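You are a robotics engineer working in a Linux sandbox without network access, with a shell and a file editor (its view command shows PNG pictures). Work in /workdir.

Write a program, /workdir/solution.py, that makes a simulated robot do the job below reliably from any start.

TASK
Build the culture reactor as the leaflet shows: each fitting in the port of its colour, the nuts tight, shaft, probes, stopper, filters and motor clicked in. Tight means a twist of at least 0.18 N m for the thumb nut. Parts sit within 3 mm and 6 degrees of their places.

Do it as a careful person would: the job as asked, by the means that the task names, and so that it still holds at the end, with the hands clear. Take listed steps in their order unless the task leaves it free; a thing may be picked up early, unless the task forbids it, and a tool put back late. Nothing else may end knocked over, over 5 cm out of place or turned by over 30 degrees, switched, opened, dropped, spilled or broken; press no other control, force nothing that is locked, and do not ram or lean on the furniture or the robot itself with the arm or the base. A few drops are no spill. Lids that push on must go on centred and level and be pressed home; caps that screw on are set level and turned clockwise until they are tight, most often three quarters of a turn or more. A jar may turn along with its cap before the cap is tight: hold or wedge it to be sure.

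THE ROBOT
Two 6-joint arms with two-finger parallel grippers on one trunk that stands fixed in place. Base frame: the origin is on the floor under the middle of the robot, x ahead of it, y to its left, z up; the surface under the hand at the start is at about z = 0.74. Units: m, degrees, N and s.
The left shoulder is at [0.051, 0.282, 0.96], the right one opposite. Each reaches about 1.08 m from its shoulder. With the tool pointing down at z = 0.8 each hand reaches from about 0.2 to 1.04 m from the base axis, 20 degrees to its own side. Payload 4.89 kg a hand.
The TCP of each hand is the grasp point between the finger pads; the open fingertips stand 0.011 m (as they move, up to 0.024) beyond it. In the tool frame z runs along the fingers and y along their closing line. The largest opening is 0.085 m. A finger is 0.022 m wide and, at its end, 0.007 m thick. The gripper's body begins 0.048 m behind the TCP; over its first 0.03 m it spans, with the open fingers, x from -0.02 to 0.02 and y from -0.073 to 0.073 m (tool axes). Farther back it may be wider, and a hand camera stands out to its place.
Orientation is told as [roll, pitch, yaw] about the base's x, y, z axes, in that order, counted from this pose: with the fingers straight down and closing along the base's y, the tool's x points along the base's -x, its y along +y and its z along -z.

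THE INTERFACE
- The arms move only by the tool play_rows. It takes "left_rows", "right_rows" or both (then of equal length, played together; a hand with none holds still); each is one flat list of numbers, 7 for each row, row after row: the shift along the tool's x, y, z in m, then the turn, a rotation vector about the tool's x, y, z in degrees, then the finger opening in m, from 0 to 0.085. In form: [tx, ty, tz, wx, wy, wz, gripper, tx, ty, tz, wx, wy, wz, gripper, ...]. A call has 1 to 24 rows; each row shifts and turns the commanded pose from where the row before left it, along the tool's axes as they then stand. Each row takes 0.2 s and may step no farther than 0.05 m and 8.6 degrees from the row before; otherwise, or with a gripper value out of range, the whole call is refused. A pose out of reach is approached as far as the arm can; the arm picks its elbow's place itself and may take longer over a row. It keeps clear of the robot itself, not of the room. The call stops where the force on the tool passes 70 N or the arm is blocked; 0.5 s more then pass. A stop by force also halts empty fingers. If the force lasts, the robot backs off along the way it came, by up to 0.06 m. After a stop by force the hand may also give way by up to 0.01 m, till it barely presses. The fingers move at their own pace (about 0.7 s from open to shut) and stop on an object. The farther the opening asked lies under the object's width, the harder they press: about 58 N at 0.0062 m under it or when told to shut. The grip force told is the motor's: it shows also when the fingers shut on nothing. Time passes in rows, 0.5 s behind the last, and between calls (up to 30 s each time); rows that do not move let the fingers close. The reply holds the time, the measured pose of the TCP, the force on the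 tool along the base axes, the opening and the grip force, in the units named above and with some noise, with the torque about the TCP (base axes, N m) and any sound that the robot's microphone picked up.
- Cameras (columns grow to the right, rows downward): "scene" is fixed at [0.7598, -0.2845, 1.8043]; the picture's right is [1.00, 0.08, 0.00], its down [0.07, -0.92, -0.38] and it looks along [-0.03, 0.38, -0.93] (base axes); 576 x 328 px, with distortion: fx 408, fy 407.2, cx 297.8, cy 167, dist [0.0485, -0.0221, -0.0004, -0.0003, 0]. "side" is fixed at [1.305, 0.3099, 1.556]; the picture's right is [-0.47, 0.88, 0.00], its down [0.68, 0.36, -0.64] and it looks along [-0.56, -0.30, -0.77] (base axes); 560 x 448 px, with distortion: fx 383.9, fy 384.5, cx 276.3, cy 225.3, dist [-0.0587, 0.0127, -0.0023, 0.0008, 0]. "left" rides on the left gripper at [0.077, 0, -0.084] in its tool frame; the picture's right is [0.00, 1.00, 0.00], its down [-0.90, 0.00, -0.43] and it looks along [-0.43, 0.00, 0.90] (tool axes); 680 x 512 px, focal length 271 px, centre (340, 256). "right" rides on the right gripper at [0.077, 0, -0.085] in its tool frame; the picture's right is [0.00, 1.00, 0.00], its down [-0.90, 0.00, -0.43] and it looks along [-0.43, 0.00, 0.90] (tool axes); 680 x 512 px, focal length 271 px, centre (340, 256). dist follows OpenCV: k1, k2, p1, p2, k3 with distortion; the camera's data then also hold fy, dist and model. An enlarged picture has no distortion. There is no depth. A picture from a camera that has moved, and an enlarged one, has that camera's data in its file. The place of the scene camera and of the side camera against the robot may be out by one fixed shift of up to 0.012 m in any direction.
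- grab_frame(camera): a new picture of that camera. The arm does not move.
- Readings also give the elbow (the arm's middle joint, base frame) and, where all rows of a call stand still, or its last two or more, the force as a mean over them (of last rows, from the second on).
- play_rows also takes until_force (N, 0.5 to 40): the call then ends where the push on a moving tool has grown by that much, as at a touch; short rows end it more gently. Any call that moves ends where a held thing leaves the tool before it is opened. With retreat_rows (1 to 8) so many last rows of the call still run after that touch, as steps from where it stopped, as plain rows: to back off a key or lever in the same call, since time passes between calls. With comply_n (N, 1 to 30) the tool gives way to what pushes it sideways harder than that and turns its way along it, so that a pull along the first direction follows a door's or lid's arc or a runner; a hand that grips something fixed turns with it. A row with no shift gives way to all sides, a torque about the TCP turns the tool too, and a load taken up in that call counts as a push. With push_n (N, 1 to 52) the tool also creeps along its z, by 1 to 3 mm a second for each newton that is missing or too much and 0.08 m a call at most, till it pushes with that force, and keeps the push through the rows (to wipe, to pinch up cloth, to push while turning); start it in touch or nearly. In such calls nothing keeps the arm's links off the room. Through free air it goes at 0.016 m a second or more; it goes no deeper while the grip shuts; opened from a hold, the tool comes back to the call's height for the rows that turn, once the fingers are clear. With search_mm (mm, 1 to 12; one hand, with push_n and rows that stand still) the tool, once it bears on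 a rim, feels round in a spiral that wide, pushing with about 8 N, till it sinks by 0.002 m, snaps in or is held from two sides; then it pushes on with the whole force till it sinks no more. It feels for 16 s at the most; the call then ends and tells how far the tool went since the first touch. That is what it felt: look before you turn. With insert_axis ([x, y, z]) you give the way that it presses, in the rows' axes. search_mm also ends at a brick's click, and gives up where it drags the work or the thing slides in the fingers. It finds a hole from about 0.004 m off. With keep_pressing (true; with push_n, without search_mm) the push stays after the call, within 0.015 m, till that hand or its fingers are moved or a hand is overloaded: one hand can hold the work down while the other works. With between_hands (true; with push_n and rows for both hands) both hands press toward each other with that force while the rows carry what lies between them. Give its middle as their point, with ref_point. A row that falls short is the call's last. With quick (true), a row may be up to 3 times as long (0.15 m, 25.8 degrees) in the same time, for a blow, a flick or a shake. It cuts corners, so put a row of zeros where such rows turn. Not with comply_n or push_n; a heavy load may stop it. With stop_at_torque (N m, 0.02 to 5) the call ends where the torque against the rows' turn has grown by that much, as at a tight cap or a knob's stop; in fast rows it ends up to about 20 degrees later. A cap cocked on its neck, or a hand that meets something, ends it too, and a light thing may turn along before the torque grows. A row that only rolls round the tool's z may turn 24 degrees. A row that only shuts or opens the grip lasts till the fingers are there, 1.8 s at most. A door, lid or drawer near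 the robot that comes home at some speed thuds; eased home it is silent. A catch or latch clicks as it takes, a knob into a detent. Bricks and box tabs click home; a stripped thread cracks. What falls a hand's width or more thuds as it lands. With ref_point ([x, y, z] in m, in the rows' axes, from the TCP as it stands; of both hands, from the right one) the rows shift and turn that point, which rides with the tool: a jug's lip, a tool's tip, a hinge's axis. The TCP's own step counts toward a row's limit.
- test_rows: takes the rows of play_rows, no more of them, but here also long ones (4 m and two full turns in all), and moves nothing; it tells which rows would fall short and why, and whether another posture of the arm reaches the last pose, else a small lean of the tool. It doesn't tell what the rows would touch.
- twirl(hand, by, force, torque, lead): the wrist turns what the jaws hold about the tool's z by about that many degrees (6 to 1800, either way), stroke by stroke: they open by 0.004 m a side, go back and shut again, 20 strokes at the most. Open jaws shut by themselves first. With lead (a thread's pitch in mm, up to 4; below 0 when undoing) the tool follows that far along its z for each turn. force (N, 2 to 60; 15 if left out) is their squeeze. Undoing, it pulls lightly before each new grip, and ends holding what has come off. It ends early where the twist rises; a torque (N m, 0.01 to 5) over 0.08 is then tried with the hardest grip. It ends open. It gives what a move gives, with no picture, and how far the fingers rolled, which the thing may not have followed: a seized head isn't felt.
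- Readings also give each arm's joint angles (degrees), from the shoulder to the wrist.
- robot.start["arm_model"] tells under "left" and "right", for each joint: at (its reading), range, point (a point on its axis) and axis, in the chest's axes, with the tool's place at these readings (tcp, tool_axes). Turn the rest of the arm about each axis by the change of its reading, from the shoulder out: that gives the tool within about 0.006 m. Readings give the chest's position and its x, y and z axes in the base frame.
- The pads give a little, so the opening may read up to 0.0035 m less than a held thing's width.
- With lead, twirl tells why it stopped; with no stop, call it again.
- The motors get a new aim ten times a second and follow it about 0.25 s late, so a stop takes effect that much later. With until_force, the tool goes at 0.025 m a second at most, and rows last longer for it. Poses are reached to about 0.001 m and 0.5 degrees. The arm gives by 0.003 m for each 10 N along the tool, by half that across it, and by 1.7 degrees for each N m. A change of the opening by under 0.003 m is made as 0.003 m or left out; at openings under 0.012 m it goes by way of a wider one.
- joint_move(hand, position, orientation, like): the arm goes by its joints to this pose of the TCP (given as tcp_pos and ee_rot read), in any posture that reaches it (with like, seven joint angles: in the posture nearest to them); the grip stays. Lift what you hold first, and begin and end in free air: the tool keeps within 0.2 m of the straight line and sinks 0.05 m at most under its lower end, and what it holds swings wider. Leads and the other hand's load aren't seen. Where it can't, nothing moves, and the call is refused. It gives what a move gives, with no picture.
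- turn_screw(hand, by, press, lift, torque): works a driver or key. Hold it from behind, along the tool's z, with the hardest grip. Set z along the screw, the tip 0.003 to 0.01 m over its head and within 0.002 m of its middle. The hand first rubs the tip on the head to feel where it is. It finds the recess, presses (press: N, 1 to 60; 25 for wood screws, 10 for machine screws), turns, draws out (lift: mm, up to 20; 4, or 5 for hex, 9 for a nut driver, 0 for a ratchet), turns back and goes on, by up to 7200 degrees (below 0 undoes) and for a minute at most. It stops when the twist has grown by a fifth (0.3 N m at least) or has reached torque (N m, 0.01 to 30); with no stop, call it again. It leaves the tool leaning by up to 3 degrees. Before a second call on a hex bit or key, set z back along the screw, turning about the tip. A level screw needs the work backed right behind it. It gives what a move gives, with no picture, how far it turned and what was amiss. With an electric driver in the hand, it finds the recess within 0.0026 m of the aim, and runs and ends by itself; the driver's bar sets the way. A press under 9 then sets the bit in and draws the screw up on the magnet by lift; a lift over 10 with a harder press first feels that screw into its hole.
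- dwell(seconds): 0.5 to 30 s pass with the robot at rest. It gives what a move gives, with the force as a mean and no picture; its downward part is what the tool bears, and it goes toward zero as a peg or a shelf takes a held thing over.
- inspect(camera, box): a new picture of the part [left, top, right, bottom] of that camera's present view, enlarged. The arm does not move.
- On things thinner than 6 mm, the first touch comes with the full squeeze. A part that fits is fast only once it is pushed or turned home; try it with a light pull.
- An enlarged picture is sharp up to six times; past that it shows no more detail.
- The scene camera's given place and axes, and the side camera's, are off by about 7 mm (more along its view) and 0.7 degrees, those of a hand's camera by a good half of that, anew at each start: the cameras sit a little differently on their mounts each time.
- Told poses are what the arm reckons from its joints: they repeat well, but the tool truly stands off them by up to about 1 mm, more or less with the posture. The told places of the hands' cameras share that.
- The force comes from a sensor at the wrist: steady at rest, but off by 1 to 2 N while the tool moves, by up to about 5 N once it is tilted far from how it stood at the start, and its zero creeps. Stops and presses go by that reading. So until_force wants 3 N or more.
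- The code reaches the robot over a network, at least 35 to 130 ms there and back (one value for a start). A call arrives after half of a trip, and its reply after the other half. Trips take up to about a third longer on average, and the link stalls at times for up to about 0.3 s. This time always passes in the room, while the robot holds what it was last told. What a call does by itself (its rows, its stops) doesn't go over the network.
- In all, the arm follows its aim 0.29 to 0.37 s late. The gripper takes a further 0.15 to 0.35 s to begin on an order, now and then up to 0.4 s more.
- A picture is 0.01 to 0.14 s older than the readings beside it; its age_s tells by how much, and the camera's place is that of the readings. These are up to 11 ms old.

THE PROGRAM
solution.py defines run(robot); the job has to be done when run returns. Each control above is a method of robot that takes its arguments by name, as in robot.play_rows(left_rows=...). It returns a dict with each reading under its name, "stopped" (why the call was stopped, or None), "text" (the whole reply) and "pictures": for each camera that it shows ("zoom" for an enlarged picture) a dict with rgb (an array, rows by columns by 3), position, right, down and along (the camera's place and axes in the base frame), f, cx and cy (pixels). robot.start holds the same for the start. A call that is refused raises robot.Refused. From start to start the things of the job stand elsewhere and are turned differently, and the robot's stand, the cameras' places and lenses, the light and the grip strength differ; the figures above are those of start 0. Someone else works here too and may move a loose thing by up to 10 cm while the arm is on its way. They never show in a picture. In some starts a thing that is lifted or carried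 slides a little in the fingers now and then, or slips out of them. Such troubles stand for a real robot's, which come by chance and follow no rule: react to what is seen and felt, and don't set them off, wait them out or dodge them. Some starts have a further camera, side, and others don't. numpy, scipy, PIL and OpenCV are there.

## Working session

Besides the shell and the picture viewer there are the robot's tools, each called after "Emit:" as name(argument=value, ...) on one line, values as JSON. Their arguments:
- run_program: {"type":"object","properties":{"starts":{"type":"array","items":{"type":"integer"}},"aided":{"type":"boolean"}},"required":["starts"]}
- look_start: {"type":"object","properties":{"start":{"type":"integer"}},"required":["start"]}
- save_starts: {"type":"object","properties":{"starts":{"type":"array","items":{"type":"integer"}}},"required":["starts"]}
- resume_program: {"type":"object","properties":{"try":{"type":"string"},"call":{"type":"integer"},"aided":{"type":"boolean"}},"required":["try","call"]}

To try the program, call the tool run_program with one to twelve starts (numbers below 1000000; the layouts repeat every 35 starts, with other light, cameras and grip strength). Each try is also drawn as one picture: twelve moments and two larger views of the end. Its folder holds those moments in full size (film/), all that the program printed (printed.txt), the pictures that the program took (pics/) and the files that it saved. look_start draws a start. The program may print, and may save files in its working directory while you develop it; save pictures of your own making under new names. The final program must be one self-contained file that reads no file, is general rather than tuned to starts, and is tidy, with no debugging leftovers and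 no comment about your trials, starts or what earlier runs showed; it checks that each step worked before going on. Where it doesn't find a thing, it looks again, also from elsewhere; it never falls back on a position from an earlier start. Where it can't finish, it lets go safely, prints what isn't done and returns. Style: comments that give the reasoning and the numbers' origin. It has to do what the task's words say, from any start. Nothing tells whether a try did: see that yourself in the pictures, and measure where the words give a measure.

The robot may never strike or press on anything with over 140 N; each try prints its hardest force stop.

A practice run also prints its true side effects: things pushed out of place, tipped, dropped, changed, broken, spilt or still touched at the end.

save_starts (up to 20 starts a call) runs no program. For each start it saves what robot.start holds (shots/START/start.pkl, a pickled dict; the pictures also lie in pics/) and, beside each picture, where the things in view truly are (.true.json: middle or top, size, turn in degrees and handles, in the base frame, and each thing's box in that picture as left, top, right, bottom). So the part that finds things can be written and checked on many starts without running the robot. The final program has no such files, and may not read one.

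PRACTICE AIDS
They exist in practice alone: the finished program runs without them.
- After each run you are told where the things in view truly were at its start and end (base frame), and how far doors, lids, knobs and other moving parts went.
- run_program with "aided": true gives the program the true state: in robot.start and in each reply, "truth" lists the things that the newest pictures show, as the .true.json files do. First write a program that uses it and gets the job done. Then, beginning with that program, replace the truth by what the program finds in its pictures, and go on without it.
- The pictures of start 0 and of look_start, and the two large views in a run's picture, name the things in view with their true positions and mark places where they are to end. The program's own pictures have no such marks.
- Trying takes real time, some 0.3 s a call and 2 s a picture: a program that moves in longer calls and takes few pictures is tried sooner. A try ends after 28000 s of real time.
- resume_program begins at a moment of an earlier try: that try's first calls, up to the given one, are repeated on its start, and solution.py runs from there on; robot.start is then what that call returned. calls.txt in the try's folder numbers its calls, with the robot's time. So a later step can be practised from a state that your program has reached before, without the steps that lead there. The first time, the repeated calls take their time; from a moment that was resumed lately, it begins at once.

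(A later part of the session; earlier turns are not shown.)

```bash
cd /workdir/dev; cat p4_arm.py; cat devrun.py dv.py
```

```text
from p3_vision import *


# ---------------------------------------------------------------- one arm

class Trouble(Exception):
    """A step went wrong; it can be tried again after a new look."""


OPEN = 0.085
CAMERA = pose((0.077, 0, -0.084), np.array([[0, -0.903, -0.43], [1, 0, 0], [0, -0.43, 0.903]]))  # in the tool
PICTURE, FOCAL = np.array([680, 512]), 271
CRUISE = 1.12  # TCP height that passes over everything; the leaflet, the tallest thing, ends at 1.0
TIGHT, ROOMY = 3 * MM, 15 * MM  # room to keep when going straight up or down, and when travelling


def viewpoint(point, yaw, lean, off, distance):
    """The hand's pose from which the camera sees the point at that distance, `off` degrees from the tool's z
    toward the fingers."""
    axes = hand_axes(yaw, lean)
    ray = axes @ turn((0, 1, 0), -off) @ UP
    return pose(point - distance * ray - axes @ CAMERA[:3, 3], axes)


class Arm:
    def __init__(self, robot, side, world):
        self.robot, self.side, self.world = robot, side, world
        self.sign = 1 if side == 'left' else -1
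        self.linkage = Linkage((0.06, 0.42 * self.sign, 0.96))  # the first joint, from robot.start["arm_model"]
        self.home = pose((0.32, 0.55 * self.sign, 1.15), hand_axes(0))  # out of the other arm's way
        self.camera_fix, self.calibrated = np.eye(4), False  # how the camera sits off its told place
        self.held, self.hold = None, None  # the part in the fingers and its pose in the tool's frame
        self.heard, self.sag = '', np.zeros(6)
        self.read(robot.start)
        self.aim, self.grip = self.at, min(self.opening, OPEN)  # what the arm was last told

    def read(self, reply):
        axes = Rotation.from_euler('xyz', reply[self.side + '_ee_rot'], degrees=True).as_matrix() @ FINGERS_DOWN
        self.at = pose(reply[self.side + '_tcp_pos'], axes)
        self.force, self.torque = (np.array(reply[f'{self.side}_wrist_{what}']) for what in ('force', 'torque'))
        self.opening = reply[self.side + '_opening']
        self.heard += ' '.join(text for text in reply.get('text', '').split('\n') if 'heard' in text)
        if self.held:
            self.held.T = self.at @ self.hold
        return reply

    # ---- moving

    def play(self, path=(), grip=None, still=0, step=0.04, degrees=8.2, **options):
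        """Runs through the poses in rows of at most that step and turn. Gives the reason of an early stop."""
        self.grip = self.grip if grip is None else float(np.clip(grip, 0, OPEN))
        fine = [T for A, B in zip([self.aim, *path], path) for T in line(A, B, step / 4, degrees / 4)]
        rows, stopped = [], None
        for T, following in itertools.zip_longest(fine, fine[1:]):
            farther = np.full(6, np.inf) if following is None else motion(self.aim, following)
            if np.linalg.norm(farther[:3]) > step or np.linalg.norm(farther[3:]) > degrees:
                rows.append([*motion(self.aim, T), self.grip])
                self.aim = T
        rows += [[0] * 6 + [self.grip]] * still
        for k in range(0, len(rows), 24):
            flat = [round(float(value), 7) for row in rows[k:k + 24] for value in row]
            stopped = self.read(self.robot.play_rows(**{self.side + '_rows': flat}, **options))['stopped']
            if stopped:
                break
        if stopped: log('    stop', mm(self.at[:3, 3]), 'aim', dm(self.at, self.aim)[0], self.force, self.torque, stopped[:90])  # dev
        if stopped or 'push_n' in options:
            self.aim = self.at
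        if self.held and (self.opening < self.held.kind.width - 4 * MM or 'left the tool' in (stopped or '')):
            thing, self.held = self.held, None
            thing.T, thing.lost = standing(*thing.middle[:2]), True
            raise Trouble(f'the {thing.name} slipped out of the fingers')
        return stopped

    def move(self, path=(), **options):
        stopped = self.play(path, **options)
        if stopped:
            raise Trouble(stopped)

    def steer(self, T, **options):
        """Goes straight to a pose near by, allowing for how far the arm stands off its aim. Part of that is
        the joints' play, which comes out differently each time, so it is averaged over the last moves."""
        self.sag = (self.sag + motion(self.at, self.aim)) / 2
        log('    off', *dm(self.aim, self.at))  # dev
        return self.play([T @ pose(self.sag[:3], turn(self.sag[3:], np.linalg.norm(self.sag[3:])))], still=1, **options)

    def room(self, path, opening, ignore=()):
        """For each pose, how far the hand, its load and the wrist stay from everything else."""
        ignore = [*ignore, self.held]
        elbow, fore, first, second = self.linkage.chain(self.linkage.joints(path)[0])[0]
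        # Forearm and wrist are tubes 80 mm across, whose caps stand out a little beyond the joints.
        tubes = [(fore, elbow, (0.1, 0.2, 0.3, 0.45, 0.6)), (fore, first, (-0.15, 0.25, 0.65)),
                 (first, second, (-0.15, 0.3, 0.7, 1.15)), (second, path[:, :3, 3], (-0.08,))]
        balls = np.stack([a + k * (b - a) for a, b, shares in tubes for k in shares], 1)
        room = self.world.clearance(balls, ignore, 0.07).min(1) - 0.05
        return np.minimum(room, self.world.room(hand_shape(round(opening / MM)), path, ignore))

    def laden_room(self, path, opening):
        if not self.held:
            return self.room(path, opening)
        return np.minimum(self.room(path, self.opening), self.world.room(self.held.shape, path @ self.hold, [self.held]))

    def climb(self, T, z):
        """The poses from T up to that height, drawing back toward the shoulder only as far as the reach demands."""
        back = unit((self.linkage.foot - T[:3, 3]) * (1, 1, 0))
        path = np.tile(T, (max(math.ceil((z - T[2, 3]) / 0.01), 0) + 1, 1, 1))
        path[:, 2, 3] += 0.01 * np.arange(len(path))
        for k in range(1, len(path)):
            reached = self.linkage.joints(path[k:])[1]
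            if reached.all():
                break
            if not reached[0]:
                steps = np.tile(path[k], (14, 1, 1))
                steps[:, :3, 3] += np.outer(np.arange(1, 15) * 2 * MM, back)
                reached = self.linkage.joints(steps)[1]
                if not reached.any():
                    return path[:k]
                path[k:, :2, 3] = steps[reached.argmax(), :2, 3]
        return path

    def open_above(self, T, opening, ignore=(), least=TIGHT):
        """Whether the hand can come down to the pose from above."""
        path = self.climb(T, CRUISE)
        return all(self.room(part, opening, ignore).min() > least for part in (path[1:6], path[6:14], path[14::2]) if len(part))

    def go(self, T, grip=None):
        """Goes up, across and down to the pose, as low as leaves room. Empty fingers change their opening
        on the way across."""
        grip = self.grip if grip is None or self.held else grip
        top = max(self.aim[2, 3], T[2, 3])
        for z in (0, *np.arange(top, max(top, CRUISE) + 0.15, 0.04)):
            up, down = self.climb(self.aim, z), self.climb(T, z)
            across = self.linkage.sweep(up[-1], down[-1])
            openings = np.linspace(grip, self.grip, 1 + math.ceil(abs(grip - self.grip) / 0.025))
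            if any(self.laden_room(across[::-2], opening).min() < ROOMY for opening in openings):
                continue
            rooms = self.laden_room(up[::2], self.grip), self.laden_room(down[::2], grip)
            if all(room.min() > min(TIGHT / 2, room[0] - 1 * MM) for room in rooms):
                self.move(up[1:], step=0.03)
                self.move(across, grip=grip, step=0.025 if self.held else 0.04)  # what slips is not flung far
                self.move(down[-2::-1], step=0.03)
                self.sag = np.zeros(6)
                return
        raise Trouble('there is no clear way for the hand')

    def rise(self, by):
        """Rises out of a touch, and forgets what the touch may have left between the arm's aim and its place."""
        self.move(self.climb(self.aim, self.aim[2, 3] + by)[1:], step=0.02, still=1)
        log('    risen', *dm(self.aim, self.at))  # dev
        self.aim = self.at

    def park(self):
        if np.abs(self.aim - self.home).max() > 0.01:
            self.go(self.home)

    # ---- looking

    def picture(self, box):
        reply = self.robot.inspect(camera=self.side, box=[int(round(edge)) for edge in box])
        return View(reply['pictures']['zoom'], self)

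    def look(self, point, radius):
        """An enlarged picture that holds a ball of that radius round the point. It is taken once the arm is at
        rest, since a picture is older than the readings that tell the camera's place."""
        self.move(still=1)
        seen = apply(inverse(self.at @ CAMERA @ self.camera_fix), point)
        slant = np.linalg.norm(seen) / seen[2]  # things look stretched toward the picture's border
        half = PICTURE / 2 * np.clip(radius * FOCAL * slant / seen[2] / (PICTURE[1] / 2), 1 / 6, 1)
        middle = np.clip(seen[:2] / seen[2] * FOCAL + PICTURE / 2, half, PICTURE - half)
        return self.picture([*(middle - half), *(middle + half)])

    def sees(self, path, point, ignore):
        """From which of the poses the camera has a free line to the point."""
        eyes = (path @ CAMERA)[:, :3, 3]
        sight = point + unit(eyes - point)[:, None] * np.arange(0.012, 0.15, 0.006)[:, None]
        return self.world.clearance(sight, [*ignore, self.held], 0.01).min(1) > 3 * MM

    def peer(self, thing, point, radius, distance, yaw=None, slant=10):
        """Goes to where the camera sees the point from about that distance, yaw and slant, and takes a picture."""
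        yaw = bearing(-self.aim[:3, 0]) if yaw is None else yaw
        choices = np.array(list(itertools.product(range(0, 360, 15), (-20, 0, 20, 35), (0, 10, 25), (1, 1.4, 2))))
        poses = np.array([viewpoint(point, y, lean, off, distance * far) for y, lean, off, far in choices])
        y, lean, off, far = choices.T
        cost = np.abs(wrap(y - yaw)) / 6 + np.abs(lean) + np.abs(lean + off - slant) + 50 * far
        cost += 100 * ~self.sees(poses, point, [thing])
        order = [k for k in np.argsort(cost) if self.linkage.joints(poses[k])[1][0]]
        for k in order[:200]:
            if self.laden_room(poses[k:k + 1], OPEN)[0] > ROOMY and self.open_above(poses[k], OPEN):
                self.go(poses[k], grip=OPEN)  # open fingers hide the least
                return self.look(point, radius)
        raise Trouble(f'the camera cannot be brought to the {thing.name}')
"""dev wrapper: log to file, overlays, checkpoints"""
import faulthandler, os, pickle, sys, time, traceback, glob, resource
import p1_kin
from p7_job import *
from dv import overlay, pack
cv2.setNumThreads(1); np.set_printoptions(precision=2, suppress=True)
class Counted:
    truth = []; p = 0
    def dropped(s, f, k):
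        """dev only: lets a carried part fall, to test the recovery"""
        h = next(h for h in s.job.hands if h.side + '_rows' in k); key = h.side + '_rows'
        if not h.held: s.left = None; return
        if s.left is None: s.left = s.rng.uniform(.08, .4) if s.rng.random() < s.p and h.held not in s.fell else 9
        if 'until_force' in k or 'push_n' in k: return
        rows = np.reshape(k[key], (-1, 7)).copy()
        for i, r in enumerate(rows):
            s.left -= np.linalg.norm(r[:3])
            if s.left < 0:
                rows = rows[:i + 3]; rows[i:, 6] = min(h.held.kind.width + .012, .085); s.fell.append(h.held); s.left = None
                f(**{key: rows.ravel().tolist()}); s.n += 1; r = dict(f(**{key: [0, 0, 0, 0, 0, 0, 0] * 3})); r['stopped'] = 'INDUCED: the held thing left the tool'
                return r
    def __init__(s, robot, n=0): s.r, s.n, s.start, s.Refused, s.t = robot, n, robot.start, robot.Refused, robot.start.get('t', 0)
    def __getattr__(s, name):
        f = getattr(s.r, name)
        def call(**k):
            s.n += 1; r = s.dropped(f, k) if name == 'play_rows' and s.p else None; r = r or f(**k); s.t = r.get('t', s.t); s.truth = r.get('truth') or s.truth
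            h = [l for l in r.get('text', '').split('\n') if 'heard' in l]
            if h: p1_kin.log('    ', *h)
            return r
        return call
def fresh(job):
    for h in job.hands: h.shunned = []; h.pressed = []
    for t in job.world.things:
        if t.name in KINDS: t.kind = KINDS[t.name]; t.shape = t.kind.shape
        if t.name == 'base': t.shape = base_shape()
        if t.name == 'rack': t.shape = rack_shape()
    job.__dict__.setdefault('done', {})
def nut_test(job, R):
    h = job.builder
    for nut in job.world.named('thumb nut'):
        grasp = pose((0, 0, 7 * MM + tip_length(nut.kind.width)), FINGERS_DOWN)
        frames = spins(nut.T, ALL_ROUND); frames = frames[np.abs(h.linkage.joints(frames @ grasp)[0][:, 5]) < 2.3]
        T = h.stance(frames, grasp, .034, .03, nut) @ grasp
        h.go(raised(T, .025), grip=.034); h.steer(raised(T, .012)); h.steer(T); h.move(grip=0, still=3); out = []; A = h.at
        for k in range(14):
            h.play([h.aim @ pose(rotation=turn(UP, 1))], still=2); out.append('%.1f:%.2f' % (motion(A, h.at)[5], -h.torque[2]))
            if -h.torque[2] > .3: break
        p1_kin.log('NUT', *out); h.move(grip=.034, still=2); h.rise(.04)
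def main(robot, limit=4000, resume=None, last=99, after=None, hooks={}, drops=0, seed=0):
    faulthandler.dump_traceback_later(limit, exit=True)
    tag = os.path.basename(os.getcwd()); d = '/workdir/log/%s' % tag; os.makedirs(d, exist_ok=True); f = open(d + '/log.txt', 'w'); R = Counted(robot); count = [0]
    def write(*a):
        out = []
        for x in a:
            if isinstance(x, tuple) and len(x) == 2 and isinstance(x[1], View):
                count[0] += 1; out.append('#%d' % count[0])
                c = [t for t in R.truth if t['name'].endswith(x[0].name)]
                if c and x is a[-1]:
                    part = job.world.one(x[0].name); mid = apply(x[0].T, part.shape.ball[0])
                    t = min(c, key=lambda t: np.linalg.norm(t['centre'] - mid)); out.append('true-seen %s tilt %s' % (mm(t['centre'] - mid), t['tilt']))
                im = overlay(x[1], [x[0]], [t for t in job.world.things if t.name != x[0].name]); cv2.imwrite('%s/%03d.jpg' % (d, count[0]), im, [1, 85])
                pickle.dump((a[0], x[0].name, x[0].T, pack(x[1]), state(), R.truth), open('%s/v%03d.pkl' % (d, count[0]), 'wb'))
            elif isinstance(x, list) and x and isinstance(x[0], View):
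                pickle.dump(([pack(v) for v in x], state()), open('%s/sv%d.pkl' % (d, job.surveys), 'wb'))
            else: out.append(str(x))
        print('%d/%.0fs' % (R.n, R.t), *out, file=f, flush=True)
    def state(): return [(t.name, t.T, t.lost, t.carrier and job.world.things.index(t.carrier)) for t in job.world.things]
    def attach(r):
        job.robot = r
        for h in job.hands: h.robot = r
    p1_kin.LOG[:] = [write]; first = 0
    if resume:
        job, first, R.n = pickle.load(open('/workdir/log/%s.pkl' % resume, 'rb')); fresh(job); attach(R)
    else: job = Job(R)
    import random; R.job, R.p, R.rng, R.fell, R.left = job, drops, random.Random(tag + str(seed)), [], None
    try:
        for k, stage in list(enumerate(job.stages()))[first:last + 1]:
            write('== stage', k, getattr(stage, 'args', [''])[0], 'cpu %.0f' % time.process_time())
            try: stage()
            except Trouble as e:
                write('FAILED', e)
                if not drops or k < 6: raise
                for h in job.hands:
                    if h.held: job.put_down(h)
                for t in job.world.things:
                    if t.lost: t.lost, t.carrier, t.T = False, job.world.things[0], np.eye(4); job.fitted.append(t)
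            if k in hooks: hooks[k](job, R)
            attach(None); pickle.dump((job, k + 1, R.n), open('%s/%d.pkl' % (d, k + 1), 'wb')); attach(R)
        if after: after(job, R)
        if last == 99: job.stand_back(); write('DONE')
    except Exception: write(traceback.format_exc()[-900:])
    write('end cpu %.0f mem %d' % (time.process_time(), resource.getrusage(0).ru_maxrss / 1024))
"""offline helpers"""
import pickle, time, sys
from p5_survey import *
from mont import mont
from tr import truth
class FA:
    def __init__(s, side): s.side = side; s.camera_fix = np.eye(4); s.opening = .085; s.at = np.eye(4); s.calibrated = False
def mkview(l, arm):
    arm.at, arm.opening = l['at'], l['opening']; T = l['told']
    return View(dict(position=T[:3, 3], right=T[:3, 0], down=T[:3, 1], along=T[:3, 2], f=l['f'], cx=l['centre'][0], cy=l['centre'][1], rgb=cv2.imdecode(l['jpg'], 1)), arm)
def load(s):
    arms = {k: FA(k) for k in ('left', 'right')}
    return [mkview(l, arms[l['side']]) for l in pickle.load(open('/workdir/data/sv_%d.pkl' % s, 'rb'))], arms
def overlay(v, things, others=(), k=1, gap=None):
    im = cv2.resize(np.ascontiguousarray(v.rgb[:, :, ::-1]), None, fx=k, fy=k, interpolation=cv2.INTER_CUBIC)
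    for t in things:
        for u in v.outline(t, [o for o in [*things, *others] if o is not t], gap or 7 * v.pixel(t.middle) / k)[1]:
            cv2.circle(im, tuple(np.round(((u + .5) * k - .5) * 16).astype(int).tolist()), 10, (255, 0, 255), -1, cv2.LINE_AA, 4)
    return im
def fixtxt(a): return '%s mm %s deg' % (np.round(a.camera_fix[:3, 3] * 1e3, 1), np.round(Rotation.from_matrix(a.camera_fix[:3, :3]).as_rotvec(degrees=True), 2))
def pack(v): return dict(side=v.arm.side, told=v.told, f=v.f, centre=v.centre, jpg=cv2.imencode('.jpg', v.rgb, [1, 96])[1], at=v.hand.T, opening=v.arm.opening if v.hand.shape is hand_shape(round(v.arm.opening / MM)) else .085, fix=v.arm.camera_fix)
def restore(state):
    w = World()
    for t, (n, T, lost, c) in zip(w.things, state): t.T, t.lost, t.carrier = T, lost, None if c is None else w.things[c]
    return w
def replay(tag, k):
    what, name, T, l, state, tr = pickle.load(open('/workdir/log/%s/v%03d.pkl' % (tag, k), 'rb')); a = FA(l['side']); a.camera_fix = l['fix']
    return name, T, mkview(l, a), restore(state), tr
```

```bash
cd /workdir/log/026_start31; ls | head -30; cut -c1-220 log.txt | head -80
```

```text
001.jpg
002.jpg
003.jpg
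004.jpg
005.jpg
006.jpg
007.jpg
008.jpg
009.jpg
010.jpg
011.jpg
012.jpg
013.jpg
014.jpg
015.jpg
016.jpg
017.jpg
018.jpg
019.jpg
020.jpg
021.jpg
022.jpg
023.jpg
024.jpg
025.jpg
026.jpg
027.jpg
028.jpg
1.pkl
log.txt
0/0s == stage 0  cpu 0
1/2s     risen [-0.6, 0.0, -0.2] [0.0, 0.0, 0.0]
2/5s     risen [-0.3, 0.2, 0.4] [0.0, 0.0, 0.0]
46/63s   hunt base 0.61
46/63s   hunt rack 0.61
46/63s   hunt leaflet 0.91
46/63s   hunt head plate 0.68
46/63s   hunt holder 0.79
46/63s   hunt base 0.61
46/63s   hunt rack 0.58
46/63s   hunt leaflet 0.88
46/63s   hunt head plate 0.67
46/63s   hunt holder 0.78
46/63s   found thumb nut [1070.4, 93.2, 749.0] tilt 0 gain 0.213
46/63s   found drive coupling [628.5, 193.6, 749.0] tilt 0 gain 0.283
46/63s   found motor [665.3, -246.2, 759.0] tilt 90 gain 0.280
46/63s   found plastic impeller [913.6, 323.6, 749.5] tilt 0 gain 0.239
46/63s   found steel impeller [798.0, 234.5, 749.5] tilt 0 gain 0.239
46/63s   found thumb nut [961.3, 362.6, 749.0] tilt 0 gain 0.217
46/63s   found filter [623.8, 89.2, 752.3] tilt 90 gain 0.208
46/63s   found filter [725.9, -72.5, 752.3] tilt 90 gain 0.189
46/63s   found spacer sleeve [719.4, 112.6, 750.0] tilt 0 gain 0.183
46/63s   found blanking stopper [628.0, -145.1, 748.8] tilt 90 gain 0.182
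46/63s   found thumb nut [799.4, 306.7, 749.0] tilt 0 gain 0.171
46/63s survey [('rack', [788.6, -142.1]), ('base', [890.2, 50.0]), ('leafl', [1234.7, 56.2]), ('holde', [695.8, -46.8]), ('head ', [1112.5, 233.4])]  []
46/63s clutter []
46/63s == stage 1 stirrer shaft cpu 61
46/63s draw [-70.0, 110.0, 0.0] ['steel impeller']
49/98s   rests 0.79 0.79 differ 0
49/98s fit steel impeller [797.2, 233.4, 749.5] by [-0.9, -1.1, 0.0] tilt 0.0 agree 0.79 #1 true-seen [0.8, 1.6, 0.5] tilt 0
49/98s relocate steel impeller left [540.0, -5.0] lean 0 tilt 0 to 0
52/103s fit steel impeller [797.2, 233.3, 749.3] by [0.0, -0.0, -0.2] tilt 0.0 agree 0.67 #2 true-seen [0.8, 1.7, 0.7] tilt 0
52/103s     off [0.5, -0.1, -0.3] [0.1, 0.3, 0.3]
53/105s     off [0.7, -0.3, 0.3] [-0.2, -0.0, -0.1]
55/108s grip 17.6 ([0.0, 0.3, 0.6], [-0.1, 0.1, 0.2]) [-0.3 -0.1 -0.1]
56/110s     risen [0.4, 0.1, 0.2] [-0.1, 0.1, 0.2]
59/115s hold 0.54 ([-0.1, -1.2, -0.1], [-0.1, -0.0, 0.3]) slid 0.55 ([-0.3, -1.2, -0.3], [-0.0, -0.2, 0.2]) #3 true-seen [1.5, 0.7, 0.5] tilt 0
59/115s     off [-0.4, 0.5, -1.0] [0.0, -0.1, -0.1]
60/118s   down 12.0 ([-0.2, -0.1, 11.6], [-0.1, -0.1, 0.2]) [-0.4 -0.1 -0.2] None 
60/118s     off [-0.4, 0.1, -0.9] [-0.1, -0.2, 0.1]
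61/120s   down 3.0 ([-0.2, -0.2, 3.2], [-0.1, -0.1, -0.3]) [-0.3  0.1 -0.2] None 
61/120s     off [-0.5, -0.0, -0.5] [-0.1, -0.2, -0.3]
62/121s   down -2.5 ([0.1, -0.5, -0.6], [0.2, 0.1, 0.1]) [-0.9  0.3  4.4] None 
64/124s     risen [-0.7, -0.1, -1.7] [0.0, -0.1, -0.0]
67/130s base [890.3, 50.5, 740.0] -153.65 ([0.1, 0.5, 0.0], [0.0, 0.0, -0.3]) agree 0.75 0.49 ([-2.7, 1.9, -2.1], [0.1, 0.1, 0.3]) #4 true-seen [-0.3, 0.5, 0.0] tilt 0
68/134s     off [0.2, -0.9, 0.8] [0.1, -0.2, 0.1]
69/136s     off [-0.4, -1.1, 1.1] [0.3, -0.2, -0.3]
73/147s drag [-70.0, 110.0, 0.0] [-70.7, 106.7, -1.8] 6.8 [ 4.4 -9.7 -0.4]
75/151s     risen [-0.8, 2.8, 0.9] [0.6, 0.8, 0.4]
91/178s base [819.0, 157.1, 740.0] -149.97 ([-0.6, -0.1, -0.0], [0.0, 0.0, 3.7]) agree 0.77 0.56 ([-3.6, 1.6, -2.7], [0.1, 0.1, 0.4]) #5 #6 #7 #8 #9 true-seen [-0.0, 0.9, 0.0] tilt 0
94/183s fit stirrer shaft [774.8, -191.9, 804.4] by [-0.1, 0.1, -0.1] tilt 0.3 agree 0.88 #10 true-seen [0.2, 0.9, -0.4] tilt 0
94/183s pick stirrer shaft lean 22 [3.6, -3.0, 120.8]
98/189s fit stirrer shaft [774.8, -191.5, 804.6] by [-0.0, 0.3, 0.1] tilt 0.3 agree 0.85 #11 true-seen [0.2, 0.5, -0.6] tilt 0
98/189s     off [0.8, 0.5, 0.5] [-0.1, -0.3, 0.0]
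99/191s     off [0.7, -0.3, 0.6] [-0.0, -0.2, 0.2]
101/195s grip 10.1 ([-0.5, 0.3, 0.1], [-0.0, -0.1, 0.1]) [-0.7  0.4  0.8]
102/197s     risen [0.2, 0.1, 0.7] [-0.0, -0.3, 0.3]
107/205s hold 0.60 ([1.9, 2.0, -0.1], [1.2, -1.0, 0.1]) SLID 0.75 ([4.9, 5.2, 0.6], [2.6, -2.4, 0.1]) #12 true-seen [-2.3, -2.8, -0.8] tilt 0
110/207s hold 0.75 ([0.4, 0.3, -0.1], [0.2, -0.2, 0.0]) slid 0.76 ([1.0, 1.0, -0.1], [0.6, -0.5, -0.1]) #13 true-seen [-2.5, -2.4, -0.1] tilt 4
112/209s sight base ([-0.0, -0.2, 0.0], [0.0, 0.0, -0.0]) agree 0.88 of 88 #14 true-seen [0.0, 1.0, 0.0] tilt 0
112/209s     off [1.6, 0.3, -0.2] [-0.1, 0.2, -0.2]
113/211s   down 30.0 ([0.9, -0.4, 29.4], [0.2, 0.0, -0.2]) [-0.7 -0.2 -0.4] None 
113/211s     off [1.7, -0.2, -0.7] [0.2, 0.1, -0.3]
114/212s   down 21.0 ([0.3, 0.2, 20.9], [0.2, 0.0, -0.2]) [-0.4 -0.4 -0.3] None 
114/212s     off [1.6, 0.2, -0.5] [0.2, 0.1, -0.4]
115/213s     stop [815.0, 155.1, 906.0] aim [-1.7, -0.2, -20.1] [-0.3 -0.2  1.4] [ 0.04 -0.06  0.03] stopped in row 1 (left hand): the force on the tool changed by as much as was asked; the c
115/213s   down -2.5 ([0.2, 0.1, 18.0], [0.2, -0.1, -0.2]) [-0.3 -0.2  1.4] STOP 
116/230s     pushed [-0.1  1.7  6.9]
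117/232s   SEARCH ([0.9, -1.1, 17.6], [0.3, -0.3, -0.0]) [0.2 1.3 4.3] 
118/233s     risen [-0.3, -0.2, -2.0] [-0.4, 0.3, 0.5]
118/233s TROUBLE the stirrer shaft did not go in
121/235s hold 0.77 ([-2.7, -1.2, -0.0], [-0.7, 1.5, 0.1]) slid 0.59 ([-4.3, -3.7, -0.5], [-1.9, 2.1, -0.2]) #15 true-seen [-2.1, -2.1, 0.2] tilt 5
123/236s sight base ([-0.1, -0.0, 0.0], [0.0, 0.0, 0.0]) agree 0.87 of 94 #16 true-seen [0.1, 1.1, 0.0] tilt 0
123/236s     off [0.2, -0.4, 0.3] [-0.0, -0.0, -0.0]
124/238s   down 30.0 ([-0.4, -0.2, 30.1], [0.1, 0.2, 0.1]) [-0.5  0.  -0.6] None 
124/238s     off [-0.3, -0.4, 0.3] [0.1, 0.2, 0.1]
125/240s   down 21.0 ([-0.3, -0.4, 21.1], [-0.3, -0.1, 0.0]) [-0.5 -0.1 -0.6] None 
125/240s     off [-0.4, -0.6, 0.4] [-0.2, 0.0, 0.1]
126/241s     stop [814.6, 154.5, 905.8] aim [-0.1, 0.5, -20.7] [-0.3  0.2  1.2] [ 0.01 -0.1   0.01] stopped in row 1 (left hand): the force on the tool changed by as much as was asked; the c
126/241s   down -2.5 ([0.3, -0.1, 17.9], [-0.2, -0.2, 0.0]) [-0.3  0.2  1.2] STOP 
```

```bash
cd /workdir/log/026_start31; cut -c1-240 log.txt | sed -n 80,220p | grep -v "    off"; cd /workdir/dev; cat mont.py; ./py -c "
from mont import mont
import cv2
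ims=[cv2.imread('/workdir/log/026_start31/%03d.jpg'%k) for k in (11,12,13,14,15,16)]
print([i.shape for i in ims])
"
```

```text
126/241s   down -2.5 ([0.3, -0.1, 17.9], [-0.2, -0.2, 0.0]) [-0.3  0.2  1.2] STOP 
127/258s     pushed [1.5 1.1 7.2]
128/259s   SEARCH ([-1.8, -0.7, 17.3], [0.2, -0.7, -0.1]) [1.9 0.4 4.6] 
129/261s     risen [-1.1, -0.3, -1.6] [-0.1, 0.6, 0.4]
129/261s TROUBLE the stirrer shaft did not go in
129/261s put down stirrer shaft [774.9, -191.9, 744.0]
134/269s hold 0.60 ([-1.4, -0.4, -0.1], [-0.1, 0.8, -0.1]) SLID 0.67 ([2.7, 1.4, -4.1], [1.0, -1.9, 0.7]) #17 true-seen [-4.5, -1.7, 4.0] tilt 5
137/271s hold 0.64 ([-1.6, -1.3, 0.3], [-0.7, 0.9, -0.1]) slid 0.67 ([3.3, 1.3, 1.1], [0.7, -1.5, 0.1]) #18 true-seen [-3.4, -1.3, 4.1] tilt 7
139/273s sight rack ([-0.3, 0.5, -0.0], [0.0, 0.0, -0.6]) agree 0.86 of 299 #19
140/275s   down 46.0 ([0.5, 0.0, 46.3], [-0.3, 0.2, 0.3]) [-0.7  0.2  0.2] None 
141/276s   down 37.0 ([-0.3, -0.4, 37.2], [0.2, -0.2, -0.2]) [-0.4  0.1 -0.1] None 
142/278s     stop [769.9, -191.4, 900.3] aim [-0.0, 0.6, -34.3] [-0.6  0.2  1.8] [-0.03 -0.09  0.01] stopped in row 1 (left hand): the force on the tool changed by as much as was asked; the c
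142/278s   down -2.5 ([-0.2, -0.4, 31.5], [0.1, -0.3, -0.2]) [-0.6  0.2  1.8] STOP 
143/295s     pushed [ 2.9 -1.2  7.8]
144/296s   SEARCH ([-2.0, -0.3, 31.0], [-0.2, -0.5, -0.1]) [ 1.2 -0.8  3.3] 
145/298s     risen [-0.6, -0.0, -2.6] [0.4, 0.9, 0.2]
145/298s TROUBLE the stirrer shaft did not go in
162/327s base [819.1, 156.9, 740.0] -150.05 ([0.1, 0.0, 0.0], [0.0, 0.0, -0.1]) agree 0.78 0.59 ([-3.6, 1.5, -2.5], [0.1, 0.1, 0.5]) #20 #21 #22 #23 #24 true-seen [-0.1, 1.1, 0.0] tilt 0
165/331s hold 0.76 ([-0.0, -3.9, 0.4], [-2.2, -0.1, 0.5]) SLID 0.84 ([-1.6, 1.1, -4.3], [0.7, 0.7, -0.5]) #25 true-seen [0.7, -4.6, 9.0] tilt 7
168/334s hold 0.87 ([0.1, 0.8, -0.0], [0.4, -0.1, -0.0]) slid 0.87 ([0.1, 0.0, -0.1], [0.1, -0.1, -0.1]) #26 true-seen [0.4, -5.4, 9.4] tilt 7
170/336s sight base ([0.3, 0.1, 0.0], [0.0, 0.0, -0.0]) agree 0.91 of 115 #27 true-seen [-0.3, 0.9, 0.0] tilt 0
171/338s   down 30.0 ([0.3, 0.2, 30.1], [0.3, -0.1, -0.1]) [-0.4 -0.5 -0.4] None 
172/339s   down 21.0 ([0.2, 0.1, 20.7], [-0.1, 0.2, 0.5]) [-0.3 -0.8 -0.6] None 
173/340s     stop [817.6, 154.2, 904.5] aim [0.0, -0.2, -11.2] [ 0.1 -0.2  0.6] [0.05 0.   0.04] stopped in row 1 (left hand): the force on the tool changed by as much as was asked; the c
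173/340s   down -2.5 ([-0.0, 0.0, 8.3], [0.0, 0.2, -0.0]) [ 0.1 -0.2  0.6] STOP 
174/347s     stop [814.9, 153.7, 886.2] aim [2.7, 0.5, 18.3] [-0.6 -0.5  0.7] [ 0.09 -0.07  0.02] stopped in row 8 (left hand): it sank and bears again, or is held from two sides; the comm
174/347s   SEARCH ([-2.7, -0.5, -10.0], [-1.2, -0.1, -0.0]) [-0.6 -0.5  0.7] 
176/350s     risen [0.9, -0.3, -0.9] [-0.1, 0.1, 0.0]
180/356s     risen [0.2, 0.2, 1.1] [0.4, 0.1, 0.3]
180/356s TROUBLE the top of the stirrer shaft was not felt
224/418s   check base 0.58 1190.6
224/418s   check rack 0.63 963.4
224/418s   check head plate 0.72 254.1
224/418s   check holder 0.78 253.3
237/439s   found stirrer shaft [806.3, -159.6, 804.5] tilt 0 gain 0.040
237/439s survey [('rack', [788.3, -141.6]), ('base', [819.3, 157.1]), ('leafl', [1234.7, 56.2]), ('holde', [695.8, -46.8]), ('head ', [1112.5, 233.4])]  []
241/451s fit stirrer shaft [803.2, -158.5, 804.5] by [-3.2, 1.1, -0.0] tilt 0.1 agree 0.65 #28 true-seen [15.8, 316.5, 2.5] tilt 53
241/451s clutter []
241/451s TROUBLE there is no way to bring the stirrer shaft to its place
241/451s TROUBLE there is no way to bring the stirrer shaft to its place
241/451s TROUBLE there is no way to bring the stirrer shaft to its place
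241/451s TROUBLE there is no way to bring the stirrer shaft to its place
241/451s FAILED the stirrer shaft could not be fitted
241/451s Traceback (most recent call last):
  File "/workdir/dev/devrun.py", line 79, in main
    try: stage()
         ~~~~~^^
  File "/workdir/dev/p7_job.py", line 372, in step
    raise Trouble(f'the {name} could not be fitted')
p4_arm.Trouble: the stirrer shaft could not be fitted

241/451s end cpu 187 mem 472
import sys,cv2,numpy as np
def mont(ims,cols,w=None,out='/workdir/tmp/a.png',labels=None):
    ims=[cv2.imread(i) if isinstance(i,str) else i for i in ims]
    w=w or ims[0].shape[1]; h=int(ims[0].shape[0]*w/ims[0].shape[1])
    o=[]
    for k,i in enumerate(ims):
        s=min(w/i.shape[1],h/i.shape[0]); j=cv2.resize(i,(int(i.shape[1]*s),int(i.shape[0]*s)),interpolation=cv2.INTER_AREA if s<1 else cv2.INTER_CUBIC)
        c=np.zeros((h,w,3),np.uint8); c[:j.shape[0],:j.shape[1]]=j
        if labels: cv2.putText(c,str(labels[k]),(4,16),0,0.5,(0,255,255),1,cv2.LINE_AA)
        o.append(c)
    while len(o)%cols: o.append(np.zeros((h,w,3),np.uint8))
    cv2.imwrite(out,np.vstack([np.hstack(o[r:r+cols]) for r in range(0,len(o),cols)]))
if __name__=='__main__':
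    fs=sys.argv[3:]
    mont(fs,int(sys.argv[1]),int(sys.argv[2]),labels=[f.split('/')[-1][:-4] for f in fs])
[(512, 680, 3), (512, 680, 3), (512, 680, 3), (512, 680, 3), (512, 680, 3), (512, 680, 3)]
```

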